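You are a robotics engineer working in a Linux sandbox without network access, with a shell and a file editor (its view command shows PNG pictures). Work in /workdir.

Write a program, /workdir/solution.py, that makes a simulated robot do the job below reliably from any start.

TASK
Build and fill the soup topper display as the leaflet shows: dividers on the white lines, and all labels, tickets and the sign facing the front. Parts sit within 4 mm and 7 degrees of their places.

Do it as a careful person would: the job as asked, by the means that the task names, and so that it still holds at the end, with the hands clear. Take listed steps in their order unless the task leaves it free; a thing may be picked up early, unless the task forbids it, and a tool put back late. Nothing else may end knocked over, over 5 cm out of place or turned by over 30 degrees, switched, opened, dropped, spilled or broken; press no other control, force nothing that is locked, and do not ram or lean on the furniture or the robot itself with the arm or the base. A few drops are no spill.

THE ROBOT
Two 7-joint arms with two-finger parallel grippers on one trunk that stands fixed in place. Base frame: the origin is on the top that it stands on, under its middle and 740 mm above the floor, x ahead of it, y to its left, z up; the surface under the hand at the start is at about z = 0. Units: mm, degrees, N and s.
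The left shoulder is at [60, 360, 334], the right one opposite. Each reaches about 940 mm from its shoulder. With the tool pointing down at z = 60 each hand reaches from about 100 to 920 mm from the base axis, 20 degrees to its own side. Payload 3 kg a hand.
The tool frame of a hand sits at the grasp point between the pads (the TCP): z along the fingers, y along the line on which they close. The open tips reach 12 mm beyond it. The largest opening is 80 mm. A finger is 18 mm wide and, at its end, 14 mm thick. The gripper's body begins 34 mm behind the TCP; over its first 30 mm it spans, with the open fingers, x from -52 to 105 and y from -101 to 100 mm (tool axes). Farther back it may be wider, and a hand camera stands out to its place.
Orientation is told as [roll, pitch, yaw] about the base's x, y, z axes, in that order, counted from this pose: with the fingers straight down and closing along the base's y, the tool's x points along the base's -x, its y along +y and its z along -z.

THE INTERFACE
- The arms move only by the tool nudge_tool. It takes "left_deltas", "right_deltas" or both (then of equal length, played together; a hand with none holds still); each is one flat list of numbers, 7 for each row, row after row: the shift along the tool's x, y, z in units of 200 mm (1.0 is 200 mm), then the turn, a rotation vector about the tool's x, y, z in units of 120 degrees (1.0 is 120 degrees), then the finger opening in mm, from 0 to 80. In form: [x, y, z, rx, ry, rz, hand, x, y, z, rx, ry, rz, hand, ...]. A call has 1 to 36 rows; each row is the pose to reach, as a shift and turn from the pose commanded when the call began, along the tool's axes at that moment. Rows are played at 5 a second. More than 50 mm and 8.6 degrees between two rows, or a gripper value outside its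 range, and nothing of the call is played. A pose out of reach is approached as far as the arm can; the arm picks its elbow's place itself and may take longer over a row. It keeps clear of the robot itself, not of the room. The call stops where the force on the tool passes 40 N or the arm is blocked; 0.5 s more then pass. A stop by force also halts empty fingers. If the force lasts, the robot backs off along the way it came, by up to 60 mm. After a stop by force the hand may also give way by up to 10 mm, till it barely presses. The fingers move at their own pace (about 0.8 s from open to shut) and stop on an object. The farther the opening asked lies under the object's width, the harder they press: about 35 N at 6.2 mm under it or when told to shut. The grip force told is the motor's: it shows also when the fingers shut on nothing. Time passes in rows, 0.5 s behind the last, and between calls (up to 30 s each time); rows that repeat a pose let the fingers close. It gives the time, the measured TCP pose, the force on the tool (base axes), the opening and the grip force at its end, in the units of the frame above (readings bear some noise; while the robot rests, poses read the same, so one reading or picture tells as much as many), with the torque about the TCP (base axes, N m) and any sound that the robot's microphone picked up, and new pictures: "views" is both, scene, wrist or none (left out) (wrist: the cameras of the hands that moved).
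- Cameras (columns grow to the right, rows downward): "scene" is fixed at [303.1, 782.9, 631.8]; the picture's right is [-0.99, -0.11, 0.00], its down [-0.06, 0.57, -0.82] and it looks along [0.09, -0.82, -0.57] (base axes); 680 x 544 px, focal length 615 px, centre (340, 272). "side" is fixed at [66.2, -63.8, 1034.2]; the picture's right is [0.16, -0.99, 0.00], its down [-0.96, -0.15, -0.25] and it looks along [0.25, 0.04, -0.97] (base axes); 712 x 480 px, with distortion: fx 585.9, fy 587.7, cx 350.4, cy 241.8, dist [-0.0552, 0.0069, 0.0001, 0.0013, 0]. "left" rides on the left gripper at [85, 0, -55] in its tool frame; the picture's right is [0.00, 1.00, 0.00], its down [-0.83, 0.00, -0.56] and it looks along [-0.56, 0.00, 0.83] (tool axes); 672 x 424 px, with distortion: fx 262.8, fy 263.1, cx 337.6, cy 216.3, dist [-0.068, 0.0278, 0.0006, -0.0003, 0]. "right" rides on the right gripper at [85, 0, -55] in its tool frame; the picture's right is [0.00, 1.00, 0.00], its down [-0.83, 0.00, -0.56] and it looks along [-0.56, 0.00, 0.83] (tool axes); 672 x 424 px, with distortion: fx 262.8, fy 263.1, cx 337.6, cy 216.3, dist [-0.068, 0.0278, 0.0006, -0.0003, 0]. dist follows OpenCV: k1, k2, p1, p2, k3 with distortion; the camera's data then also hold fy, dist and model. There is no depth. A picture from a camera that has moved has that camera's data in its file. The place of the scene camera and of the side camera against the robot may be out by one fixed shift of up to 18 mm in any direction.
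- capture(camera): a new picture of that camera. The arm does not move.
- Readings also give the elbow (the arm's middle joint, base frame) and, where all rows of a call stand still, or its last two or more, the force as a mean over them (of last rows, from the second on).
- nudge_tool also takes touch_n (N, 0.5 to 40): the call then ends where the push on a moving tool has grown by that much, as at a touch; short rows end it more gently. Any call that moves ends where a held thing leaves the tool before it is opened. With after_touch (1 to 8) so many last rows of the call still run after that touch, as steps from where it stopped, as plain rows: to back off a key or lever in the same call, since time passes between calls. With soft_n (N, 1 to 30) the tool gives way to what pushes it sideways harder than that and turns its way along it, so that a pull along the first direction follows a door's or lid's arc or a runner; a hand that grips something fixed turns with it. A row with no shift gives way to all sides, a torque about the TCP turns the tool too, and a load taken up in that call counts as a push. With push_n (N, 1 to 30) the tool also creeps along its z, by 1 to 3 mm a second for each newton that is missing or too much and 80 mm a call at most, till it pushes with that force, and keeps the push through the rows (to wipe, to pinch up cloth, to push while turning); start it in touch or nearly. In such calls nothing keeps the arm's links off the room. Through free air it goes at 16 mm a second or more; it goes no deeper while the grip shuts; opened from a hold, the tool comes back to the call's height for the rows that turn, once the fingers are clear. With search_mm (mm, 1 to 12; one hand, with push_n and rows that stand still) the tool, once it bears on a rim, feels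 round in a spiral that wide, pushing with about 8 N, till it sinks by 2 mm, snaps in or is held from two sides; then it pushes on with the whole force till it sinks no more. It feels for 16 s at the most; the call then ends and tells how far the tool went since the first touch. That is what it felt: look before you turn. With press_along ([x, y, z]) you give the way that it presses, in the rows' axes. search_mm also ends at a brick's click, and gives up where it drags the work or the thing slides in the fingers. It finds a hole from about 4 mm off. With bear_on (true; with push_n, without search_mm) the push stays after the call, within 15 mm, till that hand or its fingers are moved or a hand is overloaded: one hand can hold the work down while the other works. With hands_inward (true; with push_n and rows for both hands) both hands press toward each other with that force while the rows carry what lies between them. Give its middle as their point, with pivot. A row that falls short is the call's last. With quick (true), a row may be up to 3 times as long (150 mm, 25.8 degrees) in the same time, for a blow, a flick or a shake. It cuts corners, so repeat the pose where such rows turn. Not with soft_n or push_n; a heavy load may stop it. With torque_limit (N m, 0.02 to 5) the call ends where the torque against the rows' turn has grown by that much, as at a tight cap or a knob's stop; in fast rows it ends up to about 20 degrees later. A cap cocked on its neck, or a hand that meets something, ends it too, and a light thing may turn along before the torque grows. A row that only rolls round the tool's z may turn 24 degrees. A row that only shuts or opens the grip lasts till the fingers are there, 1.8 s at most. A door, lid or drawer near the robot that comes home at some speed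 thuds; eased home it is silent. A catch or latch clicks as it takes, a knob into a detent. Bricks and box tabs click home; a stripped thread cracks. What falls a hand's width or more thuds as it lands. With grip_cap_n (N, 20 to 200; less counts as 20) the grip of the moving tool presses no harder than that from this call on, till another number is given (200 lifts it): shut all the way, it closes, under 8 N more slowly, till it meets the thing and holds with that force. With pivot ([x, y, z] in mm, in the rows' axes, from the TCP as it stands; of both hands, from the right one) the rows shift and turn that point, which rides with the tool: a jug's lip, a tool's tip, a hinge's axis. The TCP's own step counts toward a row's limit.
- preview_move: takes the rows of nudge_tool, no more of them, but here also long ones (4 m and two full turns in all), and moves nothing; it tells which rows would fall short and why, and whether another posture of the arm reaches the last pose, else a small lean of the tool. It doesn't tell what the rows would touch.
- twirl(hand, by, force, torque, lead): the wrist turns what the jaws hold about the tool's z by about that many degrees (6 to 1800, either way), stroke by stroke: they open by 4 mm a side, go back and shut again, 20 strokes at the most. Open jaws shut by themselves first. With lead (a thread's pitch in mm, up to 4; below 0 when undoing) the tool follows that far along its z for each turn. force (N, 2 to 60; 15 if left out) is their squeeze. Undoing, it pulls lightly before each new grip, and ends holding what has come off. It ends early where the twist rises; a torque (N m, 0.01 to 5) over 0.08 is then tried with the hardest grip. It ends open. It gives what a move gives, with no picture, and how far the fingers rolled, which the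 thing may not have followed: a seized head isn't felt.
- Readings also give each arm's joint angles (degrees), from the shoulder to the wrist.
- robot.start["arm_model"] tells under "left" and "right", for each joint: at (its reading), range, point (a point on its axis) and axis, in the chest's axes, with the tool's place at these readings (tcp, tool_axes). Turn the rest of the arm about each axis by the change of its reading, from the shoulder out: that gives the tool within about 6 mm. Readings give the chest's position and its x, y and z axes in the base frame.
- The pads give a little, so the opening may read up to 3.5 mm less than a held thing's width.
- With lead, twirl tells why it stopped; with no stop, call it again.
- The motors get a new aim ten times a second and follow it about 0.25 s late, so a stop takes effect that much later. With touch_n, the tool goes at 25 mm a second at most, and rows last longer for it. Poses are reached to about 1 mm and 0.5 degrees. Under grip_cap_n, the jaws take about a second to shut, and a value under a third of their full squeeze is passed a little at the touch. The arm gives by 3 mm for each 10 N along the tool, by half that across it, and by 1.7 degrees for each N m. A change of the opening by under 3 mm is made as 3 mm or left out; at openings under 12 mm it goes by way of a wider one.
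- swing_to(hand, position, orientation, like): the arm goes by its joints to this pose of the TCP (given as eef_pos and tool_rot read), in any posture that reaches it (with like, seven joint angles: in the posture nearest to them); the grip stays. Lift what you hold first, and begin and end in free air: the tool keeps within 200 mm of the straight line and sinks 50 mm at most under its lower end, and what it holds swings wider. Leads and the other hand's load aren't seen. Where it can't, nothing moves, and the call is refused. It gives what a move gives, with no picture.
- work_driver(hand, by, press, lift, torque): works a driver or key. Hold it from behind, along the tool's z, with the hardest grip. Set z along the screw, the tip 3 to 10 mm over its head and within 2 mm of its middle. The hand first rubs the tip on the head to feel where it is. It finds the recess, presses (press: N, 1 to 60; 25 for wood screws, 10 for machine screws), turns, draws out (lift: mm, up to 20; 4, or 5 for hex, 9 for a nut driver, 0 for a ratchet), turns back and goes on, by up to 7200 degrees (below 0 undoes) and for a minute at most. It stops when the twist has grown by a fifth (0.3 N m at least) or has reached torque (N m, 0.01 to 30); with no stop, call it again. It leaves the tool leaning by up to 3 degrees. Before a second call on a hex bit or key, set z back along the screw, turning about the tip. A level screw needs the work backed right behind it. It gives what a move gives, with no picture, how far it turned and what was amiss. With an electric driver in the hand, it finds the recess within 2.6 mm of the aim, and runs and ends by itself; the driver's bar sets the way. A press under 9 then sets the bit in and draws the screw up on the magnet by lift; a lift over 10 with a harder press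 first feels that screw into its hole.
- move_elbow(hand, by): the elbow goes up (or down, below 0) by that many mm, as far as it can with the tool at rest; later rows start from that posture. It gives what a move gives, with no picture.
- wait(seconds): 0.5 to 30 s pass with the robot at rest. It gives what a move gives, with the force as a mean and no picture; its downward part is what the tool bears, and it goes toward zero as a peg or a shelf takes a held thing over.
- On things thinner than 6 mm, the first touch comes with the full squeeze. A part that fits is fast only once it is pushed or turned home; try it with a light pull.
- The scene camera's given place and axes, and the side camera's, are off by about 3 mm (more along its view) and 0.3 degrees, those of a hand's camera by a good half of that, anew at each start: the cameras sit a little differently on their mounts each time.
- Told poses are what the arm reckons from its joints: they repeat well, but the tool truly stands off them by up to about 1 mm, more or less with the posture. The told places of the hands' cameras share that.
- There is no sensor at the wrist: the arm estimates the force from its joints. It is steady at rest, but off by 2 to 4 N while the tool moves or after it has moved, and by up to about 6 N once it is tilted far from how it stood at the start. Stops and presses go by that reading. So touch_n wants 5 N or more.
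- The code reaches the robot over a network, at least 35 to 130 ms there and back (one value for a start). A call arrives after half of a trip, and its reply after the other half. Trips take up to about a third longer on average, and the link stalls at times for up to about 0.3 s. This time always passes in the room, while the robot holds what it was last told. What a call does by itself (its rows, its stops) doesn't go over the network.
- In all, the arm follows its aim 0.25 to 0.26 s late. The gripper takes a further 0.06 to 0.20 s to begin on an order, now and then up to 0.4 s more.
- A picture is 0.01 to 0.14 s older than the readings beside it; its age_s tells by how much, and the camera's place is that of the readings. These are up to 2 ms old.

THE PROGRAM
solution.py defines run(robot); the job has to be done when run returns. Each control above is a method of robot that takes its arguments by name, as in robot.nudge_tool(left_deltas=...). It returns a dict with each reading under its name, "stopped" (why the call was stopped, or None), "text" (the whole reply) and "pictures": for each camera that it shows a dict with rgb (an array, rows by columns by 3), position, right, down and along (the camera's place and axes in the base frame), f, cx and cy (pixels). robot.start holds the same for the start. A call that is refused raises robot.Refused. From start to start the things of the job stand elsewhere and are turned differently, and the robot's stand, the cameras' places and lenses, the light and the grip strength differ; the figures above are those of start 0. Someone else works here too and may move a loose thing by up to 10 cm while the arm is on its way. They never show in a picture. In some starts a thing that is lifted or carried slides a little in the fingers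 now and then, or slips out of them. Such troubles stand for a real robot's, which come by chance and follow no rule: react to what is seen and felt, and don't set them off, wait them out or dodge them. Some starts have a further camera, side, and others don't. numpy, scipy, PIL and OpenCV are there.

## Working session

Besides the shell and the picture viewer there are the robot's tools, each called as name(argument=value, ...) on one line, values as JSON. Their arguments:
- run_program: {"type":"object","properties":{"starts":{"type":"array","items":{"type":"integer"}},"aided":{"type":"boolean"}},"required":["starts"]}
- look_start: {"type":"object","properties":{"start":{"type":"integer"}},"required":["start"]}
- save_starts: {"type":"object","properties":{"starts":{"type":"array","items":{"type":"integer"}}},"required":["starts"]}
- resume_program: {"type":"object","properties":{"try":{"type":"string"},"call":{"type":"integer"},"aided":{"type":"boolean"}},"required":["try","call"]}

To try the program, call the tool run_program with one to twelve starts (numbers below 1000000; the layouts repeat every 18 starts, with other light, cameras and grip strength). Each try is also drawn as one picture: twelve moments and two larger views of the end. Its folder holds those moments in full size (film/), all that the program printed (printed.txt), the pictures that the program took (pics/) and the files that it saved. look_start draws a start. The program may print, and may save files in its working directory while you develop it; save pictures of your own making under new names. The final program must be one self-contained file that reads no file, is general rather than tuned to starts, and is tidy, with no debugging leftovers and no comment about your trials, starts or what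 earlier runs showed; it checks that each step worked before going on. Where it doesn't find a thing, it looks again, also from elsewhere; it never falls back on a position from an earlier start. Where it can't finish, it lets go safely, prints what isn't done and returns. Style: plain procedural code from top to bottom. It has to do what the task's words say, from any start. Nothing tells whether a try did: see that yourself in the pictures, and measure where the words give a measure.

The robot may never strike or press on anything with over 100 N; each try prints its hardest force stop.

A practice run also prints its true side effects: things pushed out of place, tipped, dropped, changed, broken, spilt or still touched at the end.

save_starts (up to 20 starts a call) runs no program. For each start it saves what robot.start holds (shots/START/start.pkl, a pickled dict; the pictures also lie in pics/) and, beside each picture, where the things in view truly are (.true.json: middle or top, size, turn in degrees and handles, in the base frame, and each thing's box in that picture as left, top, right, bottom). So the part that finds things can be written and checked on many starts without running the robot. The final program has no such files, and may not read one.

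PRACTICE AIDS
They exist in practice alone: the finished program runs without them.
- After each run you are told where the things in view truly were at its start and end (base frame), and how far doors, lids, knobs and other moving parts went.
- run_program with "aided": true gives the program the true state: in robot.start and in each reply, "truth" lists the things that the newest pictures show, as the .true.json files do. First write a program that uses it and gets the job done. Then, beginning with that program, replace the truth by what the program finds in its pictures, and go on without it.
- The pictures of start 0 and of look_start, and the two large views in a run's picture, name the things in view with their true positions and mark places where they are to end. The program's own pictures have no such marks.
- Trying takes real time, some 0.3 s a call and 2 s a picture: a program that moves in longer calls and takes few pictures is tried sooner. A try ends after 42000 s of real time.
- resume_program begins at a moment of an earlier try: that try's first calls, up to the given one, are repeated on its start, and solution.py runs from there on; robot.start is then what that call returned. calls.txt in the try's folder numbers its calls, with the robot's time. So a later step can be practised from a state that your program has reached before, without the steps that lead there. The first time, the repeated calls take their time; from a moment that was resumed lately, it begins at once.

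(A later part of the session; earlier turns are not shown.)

```bash
cd /workdir && cat dev/p7*.py
```

```text
# ---------------------------------------------------------------- choosing a hand and a grip

RELEASE = 9.0  # how much wider than a thing the fingers open to let it go
WIDE = 26.0  # and to take it from the other hand
IN_THE_AIR = Record(pose=np.eye(4))  # carries the seats to which things are only lifted


def strain(cell, hand, tool):
    """How awkward a tool pose is for an arm; infinite where it is not worth trying."""
    if tool[2, 2] > -0.45 or tool[2, 0] < -0.75:
        return np.inf
    roll, pitch, turn = station_of(cell, hand, tool)[3:]
    out = apply(tool, (0, 0, -190)) - cell.shoulder[hand]
    near, far = np.linalg.norm(out[:2]), np.linalg.norm(out)
    twist = abs(turn - np.degrees(np.arctan2(out[1], out[0])) + SIDE[hand] * 45)
    if near < 245 or far > 790 or twist > 172:
        return np.inf
    lean = 0.7 * (max(pitch, -2 * pitch) + abs(roll))
    return lean + max(0, 335 - near) * 0.6 + max(0, far - 700) * 0.4 + max(0, twist - 140)


def holds(thing):
    """The grips by which a thing can be taken as it stands or lies."""
    if is_upright(thing.pose):
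        return thing.kind.grips
    pose, found = straightened(thing.pose), []
    cloud = apply(pose, thing.kind.cloud)
    for point, axis, width in thing.kind.pinches:
        point, axis = apply(pose, point), pose[:3, :3] @ axis
        if abs(axis[2]) > 0.75:
            continue
        up = unit((0, 0, 1) - axis * axis[2])
        heights = ((cloud - point) @ up)[np.abs((cloud - point) @ np.cross(axis, up)) < 9]
        for side, pitch in grid((1, -1), (0, 20, -20, 30, -30, 40, -40, 50, 60)):
            tool = from_axes(point, side * axis, -up) @ frame(angles=(0, pitch, 0))
            reach = 12 * -(tool[:3, 2] @ up) + 9 * abs(tool[:3, 0] @ up)
            rise = max(0, heights.min() + reach + 1.5)
            if rise - reach < heights.max() - 1:
                found.append(Record(pose=np.linalg.inv(pose) @ frame(rise * up) @ tool, width=width, spare=10.0,
                                    cost=rise + 30 * abs(axis[2]), sink=5 * (rise > 4)))
    return found


def free_height(scene, kind, pose):
    """How far a thing has to go straight up from a pose to be clear of all around it."""
    return next((height for height in range(12, 170, 3) if load_room(scene, kind, raised(pose, height)) > 6), None)


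def way_in(cell, hand, tool, height):
    """The stations around a tool pose: drawn back, just above it, there, and lifted by the height."""
    above = frame(24 * unit((0, 0, 1) - tool[:3, 1] * tool[2, 1])) @ tool
    return [station_of(cell, hand, pose) for pose in (above @ frame((0, 0, -41)), above, tool, raised(tool, height + 12))]


def room_along(cell, scene, hand, stations, opening):
    return np.min([hand_room(cell, scene, hand, tool_at(station), opening)
                   for station in [stations[0], *between(stations[:3], 13, 7), *between(stations[2:], 13, 7)]], 0)


def takes(cell, things):
    """Every hand and grip that might take up one of the things."""
    found = []
    for thing in things:
        pose = straightened(thing.pose)
        for grip in holds(thing):
            tool = pose @ grip.pose
            missed = sum(np.linalg.norm((tool - miss)[:3, 3]) < 15 and abs(tool[:3, 1] @ miss[:3, 1]) > 0.8
                         for miss in thing.misses)
            for hand in SIDE:
                cost = strain(cell, hand, tool) + grip.cost + 15 * (hand != cell.working) + 60 * missed
                if cost < np.inf and (is_upright(pose) or not missed):
                    found.append(Record(thing=thing, hand=hand, grip=grip, cost=cost, rooms=None, reached=None))
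    return sorted(found, key=lambda take: take.cost)


def plan_for(cell, take, seat, cost=0.0):
    leave = seat_pose(seat) @ take.grip.pose
    cost += take.cost + seat.cost + strain(cell, take.hand, leave) + 5 * (leave[0, 0] + 1)
    return Record(thing=take.thing, hand=take.hand, grip=take.grip, take=take, seat=seat, cost=cost)


def direct_plans(cell, things, seats):
    """The plans in which one hand takes one of the things to one of the seats."""
    return [plan for take in takes(cell, things) for plan in best_first(plan_for(cell, take, seat) for seat in seats)[:8]]


def has_room(cell, scene, hand, kind, grip, pose):
    """Whether a hand with that grip has room to set a thing down at a pose, and to let it go."""
    height = free_height(scene, kind, pose)
    stations = height and way_in(cell, hand, pose @ grip.pose, height)
    return bool(height) and room_along(cell, scene, hand, stations, grip.width + RELEASE).min() > -1


def meetings(cell, thing, giver, hold, seats):
    """Poses in the air, and grips, for the other hand to take over a thing that is held so, to go to one of the seats.

    The two hands lean away from each other, best with their cameras towards the robot."""
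    taker, scene, grips, found = OTHER[giver], obstacles(cell, thing), [], []
    for grip in thing.kind.grips:
        if abs(grip.pose[:3, 2] @ hold.pose[:3, 2]) < 0.55 and grip.pose[2, 2] < -0.45:
            ends = best_first(Record(pose=seat_pose(seat), cost=seat.cost + strain(cell, taker, seat_pose(seat) @ grip.pose))
                              for seat in seats)
            cost = grip.cost / 3 - 10 * grip.pose[:3, 0] @ hold.pose[:3, 0]
            grips += [Record(grip=grip, ends=ends, cost=cost + end.cost) for end in ends[:1]]
    clear = (one for one in best_first(grips) if fits_hand(thing.kind, one.grip)
             and hands_clear(hold.pose, hold.width + RELEASE, one.grip.pose, min(80, one.grip.width + WIDE))
             and any(has_room(cell, scene, taker, thing.kind, one.grip, end.pose) for end in one.ends[:8]))
    for one in islice(clear, 4):
        first, second = hold.pose[:3, 2], one.grip.pose[:3, 2]
        vee = from_axes((hold.pose + one.grip.pose)[:3, 3] / 2, SIDE[giver] * unit(second - first), -unit(first + second))
        for x, z, tilt, turn in grid((400, 480), (220, 300), (0, -12, 12), (0, -30, 30, -60, 60)):
            pose = frame((x, 0, z), (tilt, 0, turn)) @ np.linalg.inv(vee)
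            tools = {giver: pose @ hold.pose, taker: pose @ one.grip.pose}
            cost = sum(strain(cell, hand, tool) + 40 * max(0, tool[0, 0] + 0.3) for hand, tool in tools.items())
            found.append(Record(pose=pose, grip=one.grip, cost=one.cost + cost + abs(turn) / 6))
    return best_first(found)


def passing_plans(cell, thing, seats):
    """The plans in which one hand lifts a thing so that the other can take it over, for one of the seats."""
    plans = {False: [], True: []}
    for take in takes(cell, [thing]):
        plan = plan_for(cell, take, new_seat(IN_THE_AIR, raised(straightened(thing.pose), 150)))
        lay_out(cell, plan)
        if not plan.blockers or len(plans[True]) < 3 and can_be_cleared(cell, plan):
            for meeting in meetings(cell, thing, take.hand, take.grip, seats)[:1]:
                plan.cost += meeting.cost
                plans[bool(plan.blockers)].append(plan)
        if len(plans[False]) > 20:
            break
    return plans[False] + plans[True]


def fits_hand(kind, grip):
    """Whether the open hand has room round the thing itself."""
    return box_distance(apply(np.linalg.inv(grip.pose), kind.cloud), hand_bounds(grip.width + grip.spare)).min() > 2


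def lay_out_take(cell, scene, take):
    """Work out the way to a thing and up with it, and the room that this leaves."""
    kind, grip, pose = take.thing.kind, take.grip, straightened(take.thing.pose)
    take.lift, take.rooms = free_height(scene, kind, pose), np.r_[np.zeros(len(scene.things)), -9]
    if take.lift and fits_hand(kind, grip):
        take.stations = way_in(cell, take.hand, pose @ grip.pose, take.lift)
        take.rooms = room_along(cell, scene, take.hand, take.stations, grip.width + grip.spare)


def lay_out(cell, plan):
    """Work out a plan's ways in and out, and what stands in them; the bench and its walls count as None."""
    take, goal, scene = plan.take, seat_pose(plan.seat), obstacles(cell, plan.thing)
    if take.rooms is None:
        lay_out_take(cell, scene, take)
    drop = take.rooms[-1] > -1.5 and free_height(scene, plan.thing.kind, goal)
    plan.blockers, plan.room = [None], -9
    if drop:
        plan.leave = way_in(cell, plan.hand, goal @ plan.grip.pose, drop)
        rooms = np.minimum(take.rooms, room_along(cell, scene, plan.hand, plan.leave, plan.grip.width + RELEASE))
        plan.blockers, plan.room = [[*scene.things, None][k] for k in np.flatnonzero(rooms < 0)], rooms.min()


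def workable(cell, plan):
    """Whether the arm can do the whole of a plan from where it is."""
    hand, grip, take = plan.hand, plan.grip, plan.take
    load = (plan.thing.kind, np.linalg.inv(grip.pose))
    carry = route(cell, obstacles(cell, plan.thing), hand, take.stations[3], plan.leave[3], grip.width, load)
    if carry is None:
        return False
    take_over(cell, hand)
    cell.opening[hand] = min(80.0, grip.width + grip.spare)
    come = way_to(cell, hand, take.stations[0])
    if come is not None and in_reach(cell, hand, come + take.stations[1:] + carry + plan.leave[2::-1]):
        return True
    take.reached = take.reached or come is not None and in_reach(cell, hand, come + take.stations[1:])
    return False


def best_first(plans):
    return sorted((plan for plan in plans if plan.cost < np.inf), key=lambda plan: plan.cost)


def can_be_cleared(cell, plan):
    """Whether a plan that is laid out would do, once loose products are out of its way.

    For a fallen thing, products and dividers may also be taken off the base."""
    hand, fallen = plan.hand, not is_upright(plan.thing.pose)
    if not all(one and (is_product(one) and (fallen or one.on is None) or fallen and one.kind is DIVIDER)
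               for one in plan.blockers):
        return False
    take, leave = plan.take.stations, plan.leave
    come, carry = bowed(cell, hand, station_now(cell, hand), take[3]), bowed(cell, hand, take[3], leave[3])
    return arm_follows(cell, hand, [*come, take[3], take[2], take[3], *carry, leave[3], leave[2]])


def choose(cell, plans):
    """The best plan that can be done now; else None and the best one for which room can be made."""
    plans, clear, blocked, tried = best_first(plans)[:600], [], None, 0
    for k, plan in enumerate(plans):
        hindered = plan.take.rooms is not None and plan.take.rooms.min() < 0
        if plan.take.reached is not False and not (hindered and blocked):
            lay_out(cell, plan)
            if not plan.blockers:
                plan.cost += 2 * max(0, 6 - plan.room) + 20 * max(0, 2 - plan.room)
                clear.append(plan)
            elif blocked is None and can_be_cleared(cell, plan):
                blocked = plan
        clear.sort(key=lambda one: one.cost)
        while clear and tried < 40 and (k + 1 == len(plans) or clear[0].cost <= plans[k + 1].cost):
            best = clear.pop(0)
            if best.take.reached is not False:
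                tried += 1
                log("  try", best.thing.name, best.hand, best.take.stations[2], best.leave[2], "width", best.grip.width, "cost", best.cost, "room", best.room)  #dev
                if workable(cell, best):
                    return best, None
    return None, blocked


def free_spots(cell, thing, attitude=np.eye(4), avoid=()):
    """New seats on the open bench, away from the stations to avoid, for a thing turned as the attitude tells."""
    (_, back), (right, left) = bench(cell)
    spots = grid(np.arange(180, back - 130, 25), np.arange(right + 130, left - 130, 25))
    scene = obstacles(cell, thing)
    room = cKDTree(scene.points[scene.points[:, 2] < 200, :2]).query(spots)[0]
    from_base = np.abs((spots - cell.base.pose[:2, 3]) @ cell.base.pose[:2, :2])
    feet = np.array([np.linalg.norm(spots - shoulder[:2], axis=1) for shoulder in cell.shoulder.values()])
    distances = np.linalg.norm(spots - thing.pose[:2, 3], axis=1)
    costs = distances / 15 + np.maximum(0, 115 - room) + np.maximum(0, 350 - feet.min(0)) / 3
    costs += np.maximum(0, right + 280 - spots[:, 1]) / 4
    if not is_upright(attitude):  # a hand that sets it up leans, and needs more room
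        costs += np.maximum(0, 380 - spots[:, 0]) / 2 + np.maximum(0, 180 - room) / 2
    costs[distances < 60 * (thing.hand is None)] = np.inf
    for station in avoid:
        costs[np.linalg.norm(spots - station[:2], axis=1) < 170] = np.inf
    attitude = resting(thing.kind, attitude)
    radius = np.linalg.norm(apply(attitude, thing.kind.cloud)[:, :2], axis=1).max()
    costs[(room < radius + 25) | ((from_base[:, 0] < 235) & (from_base[:, 1] < 215))] = np.inf
    chosen = []
    while len(chosen) < 32 and costs.min() < np.inf:
        best = np.argmin(costs)
        chosen += [new_seat(None, frame((*spots[best], 0), (0, 0, turn)) @ attitude, costs[best] + abs(turn) / 8)
                   for turn in range(-135, 181, 45)]
        costs[np.linalg.norm(spots - spots[best], axis=1) < 70] = np.inf
    return chosen


def fixed_seats(cell, thing):
    """The free slots and holders of the base and the block that take a part, either way round."""
    if thing.kind is DIVIDER:
        on_base, on_block = frame([(0, y, FLOOR) for y in LINES]), RAILS
    elif thing.kind is SIGN:
        on_base, on_block = [frame((SIGN_X, 0, FLOOR))], [STAND]
    elif is_product(thing):
        return []
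    else:
        on_base, on_block = frame([(TICKET_X, y, FLOOR) for y in LANES.values()]), HOLDERS
    seats = [new_seat(carrier, place @ FLIPS[turned], 20 * turned * (thing.kind is not DIVIDER))
             for carrier, places in ((cell.base, on_base), (cell.block, on_block)) for place in places for turned in (0, 1)]
    scene = obstacles(cell, thing, cell.base, cell.block)
    return [seat for seat in seats if load_room(scene, thing.kind, seat_pose(seat)) > 1]


def resting_places(cell, thing, avoid=()):
    """Where a thing can stand and wait, other than where it stands now and away from the stations to avoid.

    No part waits on the base before its step has come."""
    if is_product(thing):
        return free_spots(cell, thing, avoid=avoid)
    stands = thing.hand is None and is_upright(thing.pose)
    divided = all(one.on is cell.base for one in cell.things if one.kind is DIVIDER)
    due = thing.kind is DIVIDER or divided and thing.kind is not SIGN
    seats = [seat for seat in fixed_seats(cell, thing)
             if (due or seat.carrier is cell.block) and not (stands and gap(seat_pose(seat), thing.pose)[0] < 15)]
    for seat in seats:
        seat.cost += 40 * (seat.carrier is cell.base and thing.kind is not DIVIDER)
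        seat.cost += sum(max(0, 170 - np.linalg.norm(seat_pose(seat)[:2, 3] - station[:2])) for station in avoid)
    return seats


def stepping_stones(cell, thing, seats):
    """The resting places from which a thing could go on to one of the seats."""
    found, pose = [], thing.pose
    for seat in resting_places(cell, thing):
        thing.pose = seat_pose(seat)
        for plan in best_first(direct_plans(cell, [thing], seats))[:12]:
            lay_out(cell, plan)
            if can_be_cleared(cell, plan):
                found.append(new_seat(seat.carrier, seat.place, seat.cost + plan.cost))
                break
    thing.pose = pose
    return found


def drag_shifts(cell, scene, thing):
    """Shifts of a fallen thing along the bench to where the fingers have more room for it, the best first."""
    kind, found = thing.kind, []
    cloud, heart = apply(thing.pose, kind.cloud), apply(thing.pose, kind.heart)
    flat, lowest = frame((*heart[:2], 0)) @ resting(kind, straightened(thing.pose, 0)), cloud[:, 2].min()
    pinches = [(flat @ grip.pose, grip.width + grip.spare) for grip in holds(Record(kind=kind, pose=flat))]
    pinches = [(tool, opening) for tool, opening in pinches if tool[2, 2] < -0.99][:8]
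    higher = cKDTree(scene.points[scene.points[:, 2] > lowest + 2, :2])
    for bearing, length in grid(np.arange(24) * np.pi / 12, (25, 45, 80, 120, 160, 200)[:6 if lowest < 5 else 2]):
        shift = length * np.array([np.cos(bearing), np.sin(bearing), 0])
        bumps = sum(higher.query((cloud + shift * k / length)[:, :2])[0].min() < 3 for k in np.arange(length, 10, -15))
        rooms = [max(min(hand_room(cell, scene, hand, frame(shift) @ tool, opening)[:-1].min(),
                         10 - strain(cell, hand, frame(shift) @ tool) / 3) for hand in SIDE) for tool, opening in pinches]
        gain = 2 * np.clip([*rooms, 0], -15, 8).mean() + 25 * (max(rooms, default=0) > 2)
        again = any(np.linalg.norm((heart + shift - place)[:2]) < 40 for place in thing.drawn_from)
        found.append(Record(shift=shift, cost=length / 25 + 8 * bumps + 30 * again - gain))
    return [one.shift for one in best_first(found)]


def drags(cell, thing):
    """Hands and stations to draw a fallen thing by its top to a better place, the best first."""
    scene, cloud, heart = obstacles(cell, thing), apply(thing.pose, thing.kind.cloud), apply(thing.pose, thing.kind.heart)
    longest = np.ptp(thing.kind.solids[0].corners, axis=0)
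    ahead, starts = thing.pose[:3, np.argmax(longest)] * longest.max() * 0.35, []
    for spot, pitch, turn in grid((0, 1, -1), (0, 20, -20, 35), range(0, 360, 30)):
        point = heart + spot * ahead
        point[2] = cloud[np.linalg.norm((cloud - point)[:, :2], axis=1) < 14, 2].max() + abs(pitch) / 6
        tool = frame(point, (0, pitch, turn)) @ DOWN @ frame((0, 0, -12))
        if hand_room(cell, scene, "left", tool, 0).min() > -1:
            starts += [Record(hand=hand, tool=tool, ahead=spot * ahead, cost=strain(cell, hand, tool) + 20 * abs(spot))
                       for hand in SIDE]
    for shift in drag_shifts(cell, scene, thing)[:60] if starts else ():
        ways = [start for start in best_first(starts) if start.ahead @ shift > -1]
        for start in ways[::len(ways) // 25 + 1]:
            tools = [frame(by) @ start.tool for by in ((0, 0, 30), (0, 0, 0), shift, shift + (0, 0, 60))]
            if strain(cell, start.hand, tools[2]) < 90 and hand_room(cell, scene, start.hand, tools[2], 0).min() > -1:
                stations = [station_of(cell, start.hand, tool) for tool in tools]
                if room_along(cell, scene, start.hand, stations, 0).min() > -1:
                    yield start.hand, stations
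```

```bash
cd /workdir && cat dev/p8*.py
```

```text
# ---------------------------------------------------------------- picking up and setting down

SHIFTS = ((0, 0), (0, 0), (1.5, 0), (-1.5, 0), (0, 1.5), (0, -1.5))  # of the tries at a seat


def grasp(cell, hand, thing, grip, pose):
    """Shut the fingers on a thing that is at that pose; True if they hold it."""
    set_fingers(cell, hand, 0, grip_cap_n=thing.kind.squeeze)
    log("  gripped", cell.readings[hand + "_grip_width"], cell.readings[hand + "_grasp_force"], cell.readings[hand + "_ft_force"])  #dev
    if not grips_well(cell, hand, grip):
        set_fingers(cell, hand, grip.width + grip.spare)
        return False
    off = np.linalg.inv(tool_now(cell, hand)) @ pose @ grip.pose
    turn = np.degrees(np.arctan2(off[0, 2], off[2, 2]))  # in all other ways the fingers line it up
    thing.in_tool = frame((off[0, 3], 0, off[2, 3]), (0, turn, 0)) @ np.linalg.inv(grip.pose)
    thing.hand, thing.grip, thing.on, thing.place, thing.views, thing.misses = hand, grip, None, None, [], []
    return True


def pick_up(cell, plan):
    """Grip and lift a thing as planned; False if a closer look calls for a new plan."""
    thing, hand, grip = plan.thing, plan.hand, plan.grip
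    travel(cell, hand, plan.take.stations[0])
    planned = straightened(thing.pose)
    unchanged = look_at(cell, hand, thing)
    pose = straightened(thing.pose)
    shift, turn = gap(planned, pose)
    plan.take.rooms = None
    lay_out(cell, plan)
    if not unchanged or shift > 15 or turn > 20 or plan.room < -1.5:
        log("  new plan needed", shift, turn, [one and one.name for one in plan.blockers])  #dev
        return False
    back, above, there, _ = [tool_at(station) for station in plan.take.stations]
    go(cell, hand, *[back] * (shift > 3 or turn > 5), above)
    short = feel_to(cell, hand, there, 4)
    if short < 3 and grip.sink:
        feel_to(cell, hand, frame(grip.sink * unit((there - above)[:3, 3])) @ there, 1)
    if short > 3 + grip.sink or not grasp(cell, hand, thing, grip, pose):
        go(cell, hand, above, back)
        thing.misses.append(there)
        lose(thing)
        raise Setback("the fingers missed the " + thing.name)
    go(cell, hand, raised(tool_now(cell, hand), plan.take.lift + 12), step=10)
    return True


def parted(hand, station):
    """The station to which a hand goes on from a meeting: to its own side, and upright."""
    return np.r_[station[:3] + (20, 130 * SIDE[hand], 20), 0, 0, station[5]]


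def meet(cell, thing, meeting):
    """Hold a thing out at a meeting, and bring the other hand close; gives the tool pose that takes it."""
    giver, taker, grip = thing.hand, OTHER[thing.hand], meeting.grip
    cell.opening[taker] = min(80.0, grip.width + WIDE)
    back, there = [station_of(cell, taker, meeting.pose @ grip.pose @ frame((0, 0, -short))) for short in (50, 0)]
    scene = obstacles(cell, thing)
    way = route(cell, scene, taker, station_now(cell, taker), back, 80)
    if not (way and room_at(cell, scene, taker, there, 80) > 10 and arm_follows(cell, taker, [*way, there, parted(taker, there)])):
        raise NoWay("the " + taker + " hand cannot get to the other")
    station = station_of(cell, giver, meeting.pose @ np.linalg.inv(thing.in_tool))
    travel(cell, giver, station, onward=[parted(giver, station)])
    locate_load(cell, look(cell, giver), thing)
    back, there = [station_of(cell, taker, thing.pose @ grip.pose @ frame((0, 0, -short))) for short in (50, 0)]
    travel(cell, taker, back, onward=[there])
    return tool_at(there)


def hand_over(cell, thing):
    """Let the other hand take a held thing, in a grip that sets it upright; False if the hands cannot meet."""
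    giver, taker = thing.hand, OTHER[thing.hand]
    hold = Record(pose=np.linalg.inv(thing.in_tool), width=thing.grip.width)
    for meeting in meetings(cell, thing, giver, hold, resting_places(cell, thing))[:60]:
        with suppress(NoWay):
            there = meet(cell, thing, meeting)
            log("  PASS", thing.name, giver, station_now(cell, giver), station_of(cell, taker, there))  #dev
            if feel_to(cell, taker, there, 4) > 3 or not grasp(cell, taker, thing, meeting.grip, thing.pose):
                go(cell, taker, there @ frame((0, 0, -50)))
                raise Setback("the " + taker + " hand could not take the " + thing.name + " over")
            set_fingers(cell, giver, hold.width + RELEASE)
            go(cell, giver, tool_now(cell, giver) @ frame((0, 0, -45)), step=12)
            for hand in (giver, taker):
                with suppress(NoWay):
                    travel(cell, hand, parted(hand, station_now(cell, hand)))
            return True
    return False


def line_up(cell, thing, seat, height, shift):
    """Bring the held thing that high over its seat, by eye; gives the tool pose that seats it."""
    hand = thing.hand
    for _ in range(4):
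        view = look(cell, hand)
        if seat.carrier is not None:
            locate_carrier(cell, [view], seat.carrier)
        if locate_load(cell, view, thing) and seat.carrier is cell.base and is_product(thing):
            raise Setback("the " + thing.name + " has slid in the fingers")
        aim = frame((*shift, 0)) @ seat_pose(seat) @ np.linalg.inv(thing.in_tool)
        distance, turn = gap(raised(aim, height), tool_now(cell, hand))
        log("    off aim", vec(np.linalg.inv(tool_now(cell, hand)) @ raised(aim, height)))  #dev
        if distance < 1.5 and turn < 0.8:
            break
        go(cell, hand, raised(aim, height + 4), raised(aim, height), step=6)
    return aim


def lower_in(cell, thing, aim, height):
    """Lower the held thing from that height, feeling for its slot if it meets a rim; True if it is in."""
    hand = thing.hand
    go(cell, hand, raised(aim, height - 3))
    for force in (7, 10):
        short = feel_to(cell, hand, raised(aim, -1.5), 4 if is_product(thing) else 1.5, force) - 1.5
        log("  lowered: short", short, "lateral", (tool_now(cell, hand) - aim)[:2, 3], cell.readings[hand + "_ft_force"], cell.readings[hand + "_grip_width"])  #dev
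        if short < 3 or is_product(thing):
            return short < 5
    cell.readings = cell.robot.nudge_tool(**rows_for(cell, hand, [station_now(cell, hand)] * 2),
                                          push_n=8, search_mm=4, press_along=straight_down(cell, hand))
    follow_load(cell, hand)
    log("  searched:", (tool_now(cell, hand) - aim)[:3, 3], cell.readings[hand + "_ft_force"])  #dev
    return (tool_now(cell, hand) - aim)[2, 3] < 4


def set_down(cell, thing, seat):
    """Set the held thing on a seat, let it go and measure it."""
    hand, scene = thing.hand, obstacles(cell, thing)
    aim, height = seat_pose(seat) @ np.linalg.inv(thing.in_tool), free_height(scene, thing.kind, seat_pose(seat))
    stations = height and way_in(cell, hand, aim, height)
    if not height or room_along(cell, scene, hand, stations, thing.grip.width + RELEASE).min() < -3:
        raise NoWay("there is no room to set the " + thing.name + " down")
    travel(cell, hand, stations[3], onward=stations[2::-1])
    go(cell, hand, raised(aim, height))
    for shift in SHIFTS:
        aim = line_up(cell, thing, seat, height, shift)
        if lower_in(cell, thing, aim, height):
            break
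        go(cell, hand, raised(tool_now(cell, hand), 8), raised(aim, height + 4), raised(aim, height), step=6)
    else:
        raise Setback("the " + thing.name + " does not go into its seat")
    thing.hand, thing.on, thing.place = None, seat.carrier, seat.carrier and seat.place
    set_fingers(cell, hand, thing.grip.width + RELEASE)
    put(cell, thing, seat_pose(seat))
    back, above = [tool_at(station) for station in way_in(cell, hand, tool_now(cell, hand), 0)[:2]]
    with suppress(Setback):
        go(cell, hand, above, back, step=12)
    look_at(cell, hand, thing)


def set_anywhere(cell, thing, seats):
    """Set a held thing on the best of the seats that takes it; False if none does."""
    hand = thing.hand
    take_over(cell, hand)
    for seat in seats:
        seat.cost += strain(cell, hand, seat_pose(seat) @ np.linalg.inv(thing.in_tool))
    for seat in best_first(seats):
        log("  put away", thing.name, seat_pose(seat)[:3, 3], seat.cost)  #dev
        try:
            set_down(cell, thing, seat)
            return True
        except NoWay:
            continue
        except Setback:
            if thing.hand is None or seat.carrier is None or seat.carrier.pose is None:
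                raise
    return False


def put_away(cell, thing):
    """Set a held thing wherever it can wait: in a proper place, with one hand or both, else on the open bench."""
    if not (set_anywhere(cell, thing, resting_places(cell, thing))
            or hand_over(cell, thing) and set_anywhere(cell, thing, resting_places(cell, thing))
            or set_anywhere(cell, thing, free_spots(cell, thing))
            or set_anywhere(cell, thing, free_spots(cell, thing, straightened(DOWN @ thing.in_tool, 0)))):
        raise Setback("the " + thing.name + " cannot be set down")


def move_aside(cell, thing, avoid):
    """Move a thing away from the stations to avoid, or first one that stands in its way; False if none can be."""
    for _ in range(3):
        log("aside:", thing.name, thing.pose[:3, 3])  #dev
        plan, blocked = choose(cell, direct_plans(cell, [thing], resting_places(cell, thing, avoid)))
        if plan is not None or blocked is None:
            break
        thing, avoid = blocked.blockers[0], avoid + [blocked.take.stations[2], blocked.leave[2]]
    return carry_out(cell, plan)


def make_room(cell, blocked):
    """Move a thing that stands in the way of a plan; False if there is none that can be moved."""
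    return blocked is not None and move_aside(cell, blocked.blockers[0], [blocked.take.stations[2], blocked.leave[2]])


def clear_around(cell, thing):
    """Move a loose product away from around a thing; False if there is none that can be moved."""
    place = apply(thing.pose, thing.kind.heart)
    near = [Record(thing=one, cost=np.linalg.norm((one.pose[:3, 3] - place)[:2])) for one in others(cell, thing)
            if is_product(one) and one.on is None and is_upright(one.pose)]
    return any(move_aside(cell, one.thing, [place]) for one in best_first(near) if one.cost < 160)


def carry_out(cell, plan):
    """Do as a plan tells; False if there is none."""
    if plan is not None and pick_up(cell, plan):
        if plan.seat.carrier is IN_THE_AIR:
            put_away(cell, plan.thing)
        else:
            set_down(cell, plan.thing, plan.seat)
    return plan is not None


def bring(cell, things, seats):
    """Take one of the things to one of the seats, or make room for that; False if no hand can do either."""
    plan, blocked = choose(cell, direct_plans(cell, things, seats))
    return carry_out(cell, plan) or make_room(cell, blocked)


def drag_clear(cell, thing):
    """Put the shut fingers on a fallen thing and draw it to where it has more room; False if no hand can."""
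    for hand, (above, start, end, up) in islice(drags(cell, thing), 40):
        take_over(cell, hand)
        cell.opening[hand] = 0.0
        try:
            travel(cell, hand, above, onward=[start, end, up])
        except NoWay:
            continue
        log("DRAG", thing.name, hand, start, end)  #dev
        set_fingers(cell, hand, 0)
        thing.drawn_from.append(apply(thing.pose, thing.kind.heart))
        lose(thing)
        thing.misses, thing.last_pose = [], frame(end[:3] - start[:3]) @ thing.last_pose
        feel_to(cell, hand, raised(tool_at(start), -8), 3)
        here = station_now(cell, hand)
        cell.readings = cell.robot.nudge_tool(**rows_for(cell, hand, between([here, here + end - start], 6, 5)),
                                              push_n=7, touch_n=20, press_along=straight_down(cell, hand))
        log("  dragged", station_now(cell, hand), cell.readings[hand + "_ft_force"])  #dev
        draw_up(cell)
        return True
    return False


def stand_up(cell, thing):
    """One move towards having a fallen thing upright; False if none can be made.

    It is set up with one hand or with both; else it is laid or drawn into the open, or room is made round it."""
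    log("STAND UP", thing.name)  #dev
    seats, blocked = resting_places(cell, thing), None
    for planner in (lambda: direct_plans(cell, [thing], seats), lambda: passing_plans(cell, thing, seats),
                    lambda: direct_plans(cell, [thing], free_spots(cell, thing, straightened(thing.pose)))):
        plan, hindered = choose(cell, planner())
        if carry_out(cell, plan):
            if is_upright(thing.pose) and thing.kind is not DIVIDER:
                lose(thing)  # which way it faces has to be seen anew
            return True
        blocked = blocked or hindered
    if not is_product(thing) and len(thing.drawn_from) % 3 < 2:
        return drag_clear(cell, thing) or make_room(cell, blocked) or clear_around(cell, thing)
    return make_room(cell, blocked) or clear_around(cell, thing) or drag_clear(cell, thing)


# ---------------------------------------------------------------- the job

def leaflet_steps(cell):
    """What goes where on the base, in the leaflet's order."""
    places = [("divider", 0, y) for y in LINES[::-1]]
    places += [(colour + " ticket", TICKET_X, LANES[colour]) for colour in ("yellow", "green", "red")]
    places += [(name, x, LANES[kind.colour]) for name, kind in PRODUCTS.items() for x in (PRODUCT_X, -PRODUCT_X)]
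    places += [("sign", SIGN_X, 0)]
    return [Record(name=name, seats=[new_seat(cell.base, frame((x, y, FLOOR)) @ flip)
                                     for flip in FLIPS[:2 if name == "divider" else 1]]) for name, x, y in places]


def occupant(cell, step):
    return next((thing for thing in others(cell) if thing.name == step.name and thing.on is cell.base
                 and gap(thing.place, step.seats[0].place)[0] < 10), None)


def is_done(cell, step):
    thing = occupant(cell, step)
    if thing is None or cell.base.pose is None:
        return False
    centre = frame(thing.kind.middle)
    return any(shift < 3 and turn < 5 for shift, turn in
               (gap(thing.pose @ centre, seat_pose(seat) @ centre) for seat in step.seats))


def do_step(cell, steps, step):
    """One move towards having a step done: straight to its place, else by way of another."""
    log("STEP", step.name, step.seats[0].place[:2, 3], cell.readings["time_s"], "AGAIN" * (occupant(cell, step) is not None))  #dev
    placed = [occupant(cell, other) for other in steps if is_done(cell, other)]
    things = [occupant(cell, step)] if occupant(cell, step) else [
        thing for thing in cell.things if thing.name == step.name and thing not in placed]
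    if not bring(cell, things, step.seats):
        if not any(bring(cell, [thing], stepping_stones(cell, thing, step.seats)) for thing in things):
            raise Setback("the " + step.name + " cannot be reached")


def work(cell, steps):
    """Put right whatever is amiss, else go on with the first step that is not done."""
    find_lost(cell)
    held = [thing for thing in cell.things if thing.hand is not None]
    fallen = [thing for thing in cell.things if not is_upright(thing.pose)]
    open_steps = [step for step in steps if not is_done(cell, step)]
    if held:
        put_away(cell, held[0])
    elif fallen:
        if not any(stand_up(cell, thing) for thing in sorted(fallen, key=height_of, reverse=True)):
            raise Setback("the fallen " + fallen[0].name + " cannot be taken up")
    elif open_steps:
        do_step(cell, steps, open_steps[0])
    find_lost(cell)
    inspect(cell)


def recover(cell, start_afresh):
    """Raise the hands after a setback; when setbacks follow each other, the arms go back to their first posture."""
    draw_up(cell)
    for hand in SIDE:
        if start_afresh and not cell.parked[hand]:
            with suppress(Setback, cell.robot.Refused):
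                swing_home(cell, hand)


def let_go(cell):
    """Lower what a hand still holds until it rests on something, and take the hands clear."""
    for hand in sorted(SIDE, key=cell.parked.get):
        thing = held_by(cell, hand)
        if thing is not None:
            with suppress(Setback):
                feel_to(cell, hand, raised(tool_now(cell, hand), -tool_now(cell, hand)[2, 3]), 4)
            lose(thing)
            set_fingers(cell, hand, thing.grip.width + RELEASE)
            draw_up(cell)
        with suppress(Setback):
            park(cell, hand)


def new_cell(robot):
    """All that is known of the robot and the bench."""
    start = robot.start
    cell = Record(robot=robot, readings=start, bench_middle=None, working="right",
                  opening=dict.fromkeys(SIDE, 80.0), parked=dict.fromkeys(SIDE, False),
                  stopped={hand: [] for hand in SIDE}, correction=dict.fromkeys(SIDE, np.eye(4)), grey={}, mount={}, shoulder={}, arm={})
    cell.base, cell.block = new_thing("base", BASE), new_thing("block", BLOCK)
    cell.leaflet = new_thing("leaflet", LEAFLET)
    cell.things = [cell.base, cell.block, cell.leaflet, new_thing("mast", MAST, np.eye(4))]
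    cell.things += [new_thing(name, kind) for name, kind in PRODUCTS.items() for _ in range(2)]
    for hand in SIDE:
        cell.mount[hand] = np.linalg.inv(tool_now(cell, hand)) @ told_camera(start["pictures"][hand])
        cell.arm[hand] = arm_model(start, hand)
        cell.shoulder[hand] = cell.arm[hand].points[0]
        cell.things.append(new_thing("arm foot", ARM_FOOT, frame((*cell.shoulder[hand][:2], 0))))
    return cell


def run(robot):
    cell = new_cell(robot)
    if not take_stock(cell):
        print("Not done: nothing is built, for the base, the leaflet or the block is not to be seen.")
        return
    steps, most, vain, trouble = leaflet_steps(cell), 0, 0, None
    while vain < 20:
        try:
            work(cell, steps)
            trouble = None
        except (Setback, robot.Refused) as setback:
            log("SETBACK", setback)  #dev
            trouble = setback
            recover(cell, vain > 0 and vain % 2 == 0)
        done = sum(is_done(cell, step) for step in steps)
        if done == len(steps) and trouble is None:
            break
        vain += 1
        if done > most:
            most, vain, cell.stopped = done, 0, {hand: [] for hand in SIDE}
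    let_go(cell)
    left = [step.name for step in steps if not is_done(cell, step)]
    if left or trouble:
        print("Not done:", ", ".join(left) or "the last check", "(%s)" % trouble if trouble else "")
```

```bash
cd /workdir && cat dev/p6*.py
```

```text
# ---------------------------------------------------------------- finding the things

SURVEY = {"left": [(430, 280, 400, 0, 30, 0), (420, 190, 380, 0, 10, -90)],
          "right": [(430, -280, 400, 0, 30, 0), (420, -200, 380, 0, 15, 90), (450, -250, 370, 0, 10, 170)]}
SECOND_SURVEY = {"left": [(480, 200, 420, 0, 20, -140), (430, 120, 420, 0, 35, -30)],
                 "right": [(430, -120, 420, 0, 35, 30), (430, -300, 400, 0, 20, -70)]}


def bench(cell):
    """Least and most x and y of the bench that the base stands on."""
    x, y = cell.bench_middle
    return (max(x + FRONT_EDGE, 0), x + BACK_WALL), (y + RIGHT_WALL, y + LEFT_EDGE)


def around(cell, point, reach):
    return [(max(low, middle - reach), min(high, middle + reach)) for middle, (low, high) in zip(point, bench(cell))]


def first_look(cell, stations):
    """Pictures from high above, taken before anything is known of the bench."""
    views = []
    for hand in SIDE:
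        for station in stations[hand]:
            if move(cell, hand, [np.array(station, float)]):
                views.append(look(cell, hand))
        move(cell, hand, [np.array([450, 340 * SIDE[hand], 420, 0, 0, 0], float)])
        calibrate(cell, hand, [view for view in views if view.hand == hand])
    return views


def calibrate(cell, hand, views):
    """Find how the hand's camera truly sits, from where its pictures show the finger pads."""
    found = []
    for view in views:
        pads = new_thing("pads", Record(edges=pad_edges(view.opening), solids=[]))
        bare = Record(**{**vars(view), "fingers": [], "camera": view.told})
        pose, support = fit(cell, [bare], pads, view.tool, (3, 3, 4, 0.01, 0.01, 0.3), view.told, (14, 7, 3, 2, 1.5))
        change = np.linalg.inv(view.told) @ view.tool @ np.linalg.inv(pose) @ view.told
        log("  pads", hand, np.round(vec(change), 2).tolist(), "%.2f" % support)  #dev
        if support > 0.4:
            found.append(np.r_[change[:3, 3], Rotation.from_matrix(change[:3, :3]).as_rotvec(degrees=True)])
    if found:
        cell.correction[hand] = frame(*np.median(found, 0).reshape(2, 3))
    for view in views:
        view.camera = view.told @ cell.correction[hand]


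def fit_base(cell, views, guess, spread=STANDING):
    pose, support = fit(cell, views, cell.base, guess, spread, reaches=(3, 2, 1.5))
    if support < 0.55:
        known, cell.base.pose = cell.base.pose, None
        rough = fit(cell, views, new_thing("plate", PLATE), guess, STANDING, reaches=(14, 9, 5, 3))[0]
        cell.base.pose = known
        return max((pose, support), fit(cell, views, cell.base, rough, spread, reaches=(3, 2, 1.5)),
                   key=lambda pair: pair[1])
    return pose, support


def find_base(cell, views):
    plate = new_thing("plate", PLATE)
    rough = search(cell, views, plate, ((120, 700), (-400, 400)), count=3)
    if rough is None or colour_match(cell, views, plate, rough)[0] < 0.6:
        return None
    turns = [rough @ frame(angles=(0, 0, turn)) for turn in (0, 90, 180, 270)]
    return level(max((fit_base(cell, views, turn) for turn in turns), key=lambda pair: pair[1])[0])


def find_block(cell, views):
    rough = search(cell, views, cell.block, bench(cell), count=2)
    if rough is None or colour_match(cell, views, cell.block, rough)[0] < 0.6:
        return None
    pose = level(fit(cell, views, cell.block, rough, STANDING, reaches=(10, 6, 4, 2.5, 2))[0])
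    ways = pose @ FLIPS[:2]
    if cell.block.last_pose is not None:
        return min(ways, key=lambda way: gap(way, cell.block.last_pose)[1])
    sign = new_thing("sign", SIGN)
    return max(ways, key=lambda way: colour_match(cell, views, sign, way @ STAND)[0])


def find_leaflet(cell, views):
    rough = search(cell, views, cell.leaflet, bench(cell), count=3)
    if rough is None or colour_match(cell, views, cell.leaflet, rough)[0] < 0.6:
        return None
    return level(fit(cell, views, cell.leaflet, rough, STANDING, reaches=(20, 14, 8, 4, 3))[0])


def find_furniture(cell, views):
    """Look in the pictures for the base, the leaflet and the block; True if none is lost any more."""
    for thing, finder in ((cell.base, find_base), (cell.leaflet, find_leaflet), (cell.block, find_block)):
        if thing.pose is None:
            pose = finder(cell, views)
            if pose is None:
                return False
            put(cell, thing, pose)
            log("  found", thing.name, pose[:3, 3], yaw(pose))  #dev
        if cell.bench_middle is None:
            cell.bench_middle = cell.base.pose[:2, 3].copy()
    return True


def stock_block(cell, views):
    """Note the parts that stand in the block's holders; the tickets are told by their colours."""
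    parts = [(new_thing("divider", DIVIDER), place) for place in RAILS] + [(new_thing("sign", SIGN), STAND)]
    tickets = [new_thing(colour + " ticket", kind) for colour, kind in TICKETS.items()]
    matches = [[colour_match(cell, views, ticket, cell.block.pose @ holder)[0] for holder in HOLDERS]
               for ticket in tickets]
    parts += [(tickets[i], HOLDERS[j]) for i, j in zip(*linear_sum_assignment(matches, maximize=True))]
    log("  tickets", np.round(matches, 2).tolist())  #dev
    for thing, place in parts:
        thing.on, thing.place = cell.block, place
        put(cell, thing, cell.block.pose @ place)
        cell.things.append(thing)


def find_standing(cell, views, thing):
    """Look in the pictures for a product that stands somewhere on the bench."""
    pose = search(cell, views, thing, bench(cell), count=3)
    match, seen = (0, 0) if pose is None else colour_match(cell, views, thing, pose)
    if match > 0.65 and seen > 80:
        thing.views = list(views)
        put(cell, thing, level(fit(cell, views, thing, pose, STANDING, reaches=(3, 2, 2))[0]))
        log("  found", thing.name, pose[:3, 3], yaw(pose), "match %.2f" % match, int(seen), err(cell, thing, thing.pose))  #dev


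def take_stock(cell):
    """Find everything at the start; False if the base, the leaflet or the block is not to be seen."""
    views = []
    for stations in (SURVEY, SECOND_SURVEY):
        views += first_look(cell, stations)
        if find_furniture(cell, views):
            if not any(thing.on is cell.block for thing in cell.things):
                stock_block(cell, views)
            for thing in cell.things:
                if thing.pose is None:
                    find_standing(cell, views, thing)
            if all(thing.pose is not None for thing in cell.things):
                break
    return cell.block.pose is not None


def view_from(cell, target, bearing):
    """A close picture of a point by the working hand, which looks along the bearing; or None."""
    hand = cell.working
    for pitch, nearest in ((-12, 250), (10, 250), (35, 290)):
        turned = frame(angles=(0, pitch, bearing)) @ DOWN
        camera = turned @ cell.mount[hand]
        distance = max(nearest, (safe_height(cell) + camera[2, 3] - target[2]) / -camera[2, 2])
        tool = frame(target - apply(camera, (0, 0, distance))) @ turned
        if strain(cell, hand, tool) < np.inf and hand_room(cell, obstacles(cell), hand, tool, 80).min() > 10:
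            with suppress(NoWay):
                travel(cell, hand, station_of(cell, hand, tool), onward=[])
                return look(cell, hand)
    return None


def look_around(cell, target, bearings, count):
    """Pictures of a point from the first few bearings that can be reached, by either hand."""
    views = {}
    for hand in (cell.working, OTHER[cell.working]):
        for bearing in bearings:
            if len(views) < count and bearing not in views:
                take_over(cell, hand)
                view = view_from(cell, target, bearing)
                if view is not None:
                    views[bearing] = view
    return list(views.values())


def survey(cell):
    """Pictures of the whole bench."""
    views = []
    for hand in SIDE:
        take_over(cell, hand)
        for station in SURVEY[hand] + SECOND_SURVEY[hand]:
            with suppress(NoWay):
                travel(cell, hand, station)
                views.append(look(cell, hand))
    return views


def find_anyhow(cell, views, thing, region):
    """The pose, standing, lying or leaning, that explains the pictures best; or None."""
    kind, heart, scene, best, least = thing.kind, frame(thing.kind.heart), obstacles(cell, thing), None, 0.9
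    guesses = [pose for pose in map(seat_pose, fixed_seats(cell, thing))
               if colour_match(cell, views, thing, pose)[0] > 0.4]
    for rough in search_all_ways(cell, views, thing, region, guesses):
        guesses += flips_of(kind, rough)
    for guess in guesses:
        pose, support = fit(cell, views, thing, guess, (6, 6, 6, 8, 8, 8), guess @ heart, (8, 5, 3, 2, 1.5, 1.5))
        (match, seen), room = colour_match(cell, views, thing, pose), load_room(scene, kind, pose)
        score = support + match * min(1, seen / 300) - 4 * print_misfit(cell, views, thing, pose)
        score += 0.03 * pose[2, 2] - 0.03 * max(0, -3 - room, room - 5)  # it neither sinks into things nor floats
        log("    might be", apply(pose, kind.middle), "up", pose[2, :3], "support %.2f match %.2f %d print %.3f room %d score %.2f" % (support, match, seen, print_misfit(cell, views, thing, pose), room, score), err(cell, thing, pose))  #dev
        if score > least and support > 0.35:
            best, least = pose, score
    return best


def find_nearby(cell, thing, target):
    """Look for a lost part or product from close by; True if it is found."""
    for _ in range(3):
        views = look_around(cell, np.r_[target[:2], 20], (0, 100, -100, 180, 50, -50, 140, -140), 4)
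        if not views:
            return False
        for carrier in (cell.base, cell.block):
            if np.linalg.norm((carrier.pose[:3, 3] - target)[:2]) < 180:
                locate_carrier(cell, views, carrier)
        pose = find_anyhow(cell, views, thing, around(cell, target, 190))
        if pose is None:
            check_around(cell, views)
            return False
        target, looked_at = apply(pose, thing.kind.heart), target
        if np.linalg.norm((target - looked_at)[:2]) < 60:
            break
    if thing.kind is DIVIDER:  # it looks the same every way round
        pose = min(flips_of(DIVIDER, pose), key=lambda way: (not is_upright(way), sum(gap(way, thing.last_pose))))
    put(cell, thing, settled(thing.kind, pose))
    thing.views = views
    check_around(cell, views, thing)
    for carrier in (cell.base, cell.block):
        place = np.linalg.inv(carrier.pose) @ straightened(pose)
        if is_upright(pose) and place[2, 3] > 5 and (np.abs(place[:2, 3]) < carrier.kind.size[:2] / 2).all():
            thing.on, thing.place = carrier, place
    log("  refound", thing.name, apply(pose, thing.kind.middle), "up", pose[2, :3], thing.on and thing.on.name, err(cell, thing, pose))  #dev
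    return True


def places_to_look(cell, thing):
    """Where a lost thing may be: first where it was, then wherever its colour shows on the whole bench."""
    if thing.last_pose is not None:
        yield apply(thing.last_pose, thing.kind.heart)
    places = []
    for rough in search_all_ways(cell, survey(cell), thing, bench(cell), []):
        place = apply(rough, thing.kind.heart)
        if all(np.linalg.norm(place - other) > 80 for other in places):
            places.append(place)
            yield place


def find_lost(cell):
    """Find again whatever is lost."""
    lost = [thing for thing in cell.things if thing.pose is None]
    if lost:
        draw_up(cell)
    if any(not thing.kind.grips for thing in lost) and not find_furniture(cell, survey(cell)):
        raise Setback("the base or the block is not to be seen")
    for thing in lost:
        if thing.pose is None and not any(find_nearby(cell, thing, place) for place in places_to_look(cell, thing)):
            raise Setback("the " + thing.name + " is not to be seen")
    if any(thing.pose is None for thing in cell.things):
        raise Setback("more things have moved")


def check_around(cell, views, *but):
    """Notice products on the bench that are no longer where they were; True if all are."""
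    moved = []
    for thing in others(cell, *but):
        if is_product(thing) and thing.on is None and thing.hand is None:
            match, seen = colour_match(cell, views, thing, thing.pose)
            if match < 0.5 and seen > 300:
                log("  not there any more:", thing.name, thing.pose[:3, 3], round(match, 2), int(seen))  #dev
                moved.append(thing)
    for thing in moved:
        lose(thing)
    return not moved


def fit_in_seat(cell, views, thing):
    """Fit a thing that stands on the base or the block; it may be off along its slot, and lean across it."""
    guess, spread = thing.on.pose @ thing.place, (0.7, 1.5, 0.7, 0.5, 3, 1.5)
    if thing.kind is DIVIDER:
        spread = (10, 0.7, 0.7, 2.5, 1, 0.7)
    elif is_product(thing):
        spread = (4, 3, 0.7, 0.7, 0.7, 10)
    found = [fit(cell, views, thing, guess, spread, guess, (8, 5, 3, 2, 1.5))]
    if found[0][1] < 0.75:
        axes = [np.linspace(-2.5, 2.5, 15) * size if size > 1 else [0] for size in spread]
        found += [fit(cell, views, thing, guess, spread, guess, (3, 2, 1.5), start)
                  for view in views for start in best_shifts(cell, view, thing, guess, guess, axes)]
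    return max(found, key=lambda pair: pair[1] - 0.005 * sum(gap(pair[0], guess)))


def locate_carrier(cell, views, carrier):
    """Measure the base or the block, which may have been pushed; gives its pose."""
    guess = level(carrier.pose)
    if carrier is cell.base:
        pose, support = fit_base(cell, views, guess, (10, 10, 0.5, 0.1, 0.1, 5))
    else:
        pose, support = fit(cell, views, carrier, guess, (10, 10, 0.3, 0.03, 0.03, 5))
    log("   ", carrier.name, pose[:3, 3], round(yaw(pose), 2), "support", "%.2f swell %.2f" % (support, fit.swell))  #dev
    if support < 0.4:
        carrier.pose = None
        raise Setback("the " + carrier.name + " is not where it was")
    put(cell, carrier, pose)
    return pose


def locate(cell, views, thing):
    """Measure a thing from close by. If it has a carrier, that has been measured in the same pictures."""
    if thing.on is not None:
        pose, support = fit_in_seat(cell, views, thing)
    elif is_upright(thing.pose) and is_product(thing):
        if colour_match(cell, views, thing, thing.pose)[0] < 0.5:
            thing.views = []
        thing.views = thing.views[-8:] + views
        images = votes(cell, thing.views, thing, apply(thing.pose, thing.kind.middle))
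        guess = best_turn(thing.views, images, thing.kind, level(thing.pose))[1]
        pose, support = fit(cell, views, thing, guess, (25, 25, 0.05, 0.03, 0.03, 20))
    else:
        pose, support = fit(cell, views, thing, thing.pose, (3, 3, 0.5, 1, 1, 3), frame(apply(thing.pose, thing.kind.heart)))
        pose = settled(thing.kind, pose)
    match, seen = colour_match(cell, views, thing, pose)
    log("   ", thing.name, pose[:3, 3], yaw(pose), "support %.2f match %.2f %d" % (support, match, seen), err(cell, thing, pose))  #dev
    if support < 0.4 or (is_product(thing) and match < 0.4 and seen > 300):
        lose(thing)
        raise Setback("the " + thing.name + " is not where it was")
    put(cell, thing, pose)


def look_at(cell, hand, thing):
    """Take a picture from where the hand is, and measure a thing in it; False if something else has moved."""
    view = look(cell, hand)
    unchanged = check_around(cell, [view], thing)
    if thing.on is not None:
        locate_carrier(cell, [view], thing.on)
    locate(cell, [view], thing)
    return unchanged


def inspect(cell):
    """Measure all that stands on the base, from its front right and its front left."""
    views = look_around(cell, apply(cell.base.pose, (0, 0, 45)), (40, -40, 20, -20, 65, -65), 2)
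    poses = [locate_carrier(cell, [view], cell.base) for view in views]
    check_around(cell, views)
    for view, pose in zip(views, poses):
        view.camera = cell.base.pose @ np.linalg.inv(pose) @ view.camera
    for thing in others(cell):
        if thing.on is cell.base and sum(len(outline(cell, view, thing, thing.pose)) for view in views) > 30:
            locate(cell, views, thing)


def locate_load(cell, view, thing):
    """Measure how a thing sits in the fingers; True if the picture clearly tells that it has slid."""
    guess, spin = view.tool @ thing.in_tool, 12 if thing.kind is BOTTLE else 0.05
    pose, support = fit(cell, [view], thing, guess, (0.05, 0.05, 0.05, 0.05, 0.05, spin), view.tool, (4, 3, 2, 1.5))
    steps, spread = np.arange(-9, 9.1), (3, 0.5, 3, 0.4, 3, spin)
    starts = best_shifts(cell, view, thing, pose, view.tool, (steps, [0], steps, [0], steps, [0]))
    moved, better = max((fit(cell, [view], thing, pose, spread, view.tool, (3, 2, 1.5), start) for start in starts),
                        key=lambda pair: pair[1] - 0.005 * sum(gap(pair[0], pose)))
    edges = outline(cell, view, thing, pose)
    pixels, _, normals = edge_normals(view, edges, pose)
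    across = np.abs(((project(view, apply(moved, edges[:, :3])) - pixels) * normals).sum(1))
    slid = better > max(0.4, support + 0.03) and np.mean(across > 3.5) > 0.15
    log("    held", thing.name, "%.2f %.2f" % (support, better), vec(np.linalg.inv(view.tool) @ moved @ np.linalg.inv(thing.in_tool)), "px", np.percentile(across, 85) if len(across) else 0, "SLID" * int(slid), err(cell, thing, pose), err(cell, thing, moved) * int(slid))  #dev
    put(cell, thing, moved if slid else pose)
    thing.in_tool = np.linalg.inv(view.tool) @ thing.pose
    return slid
```

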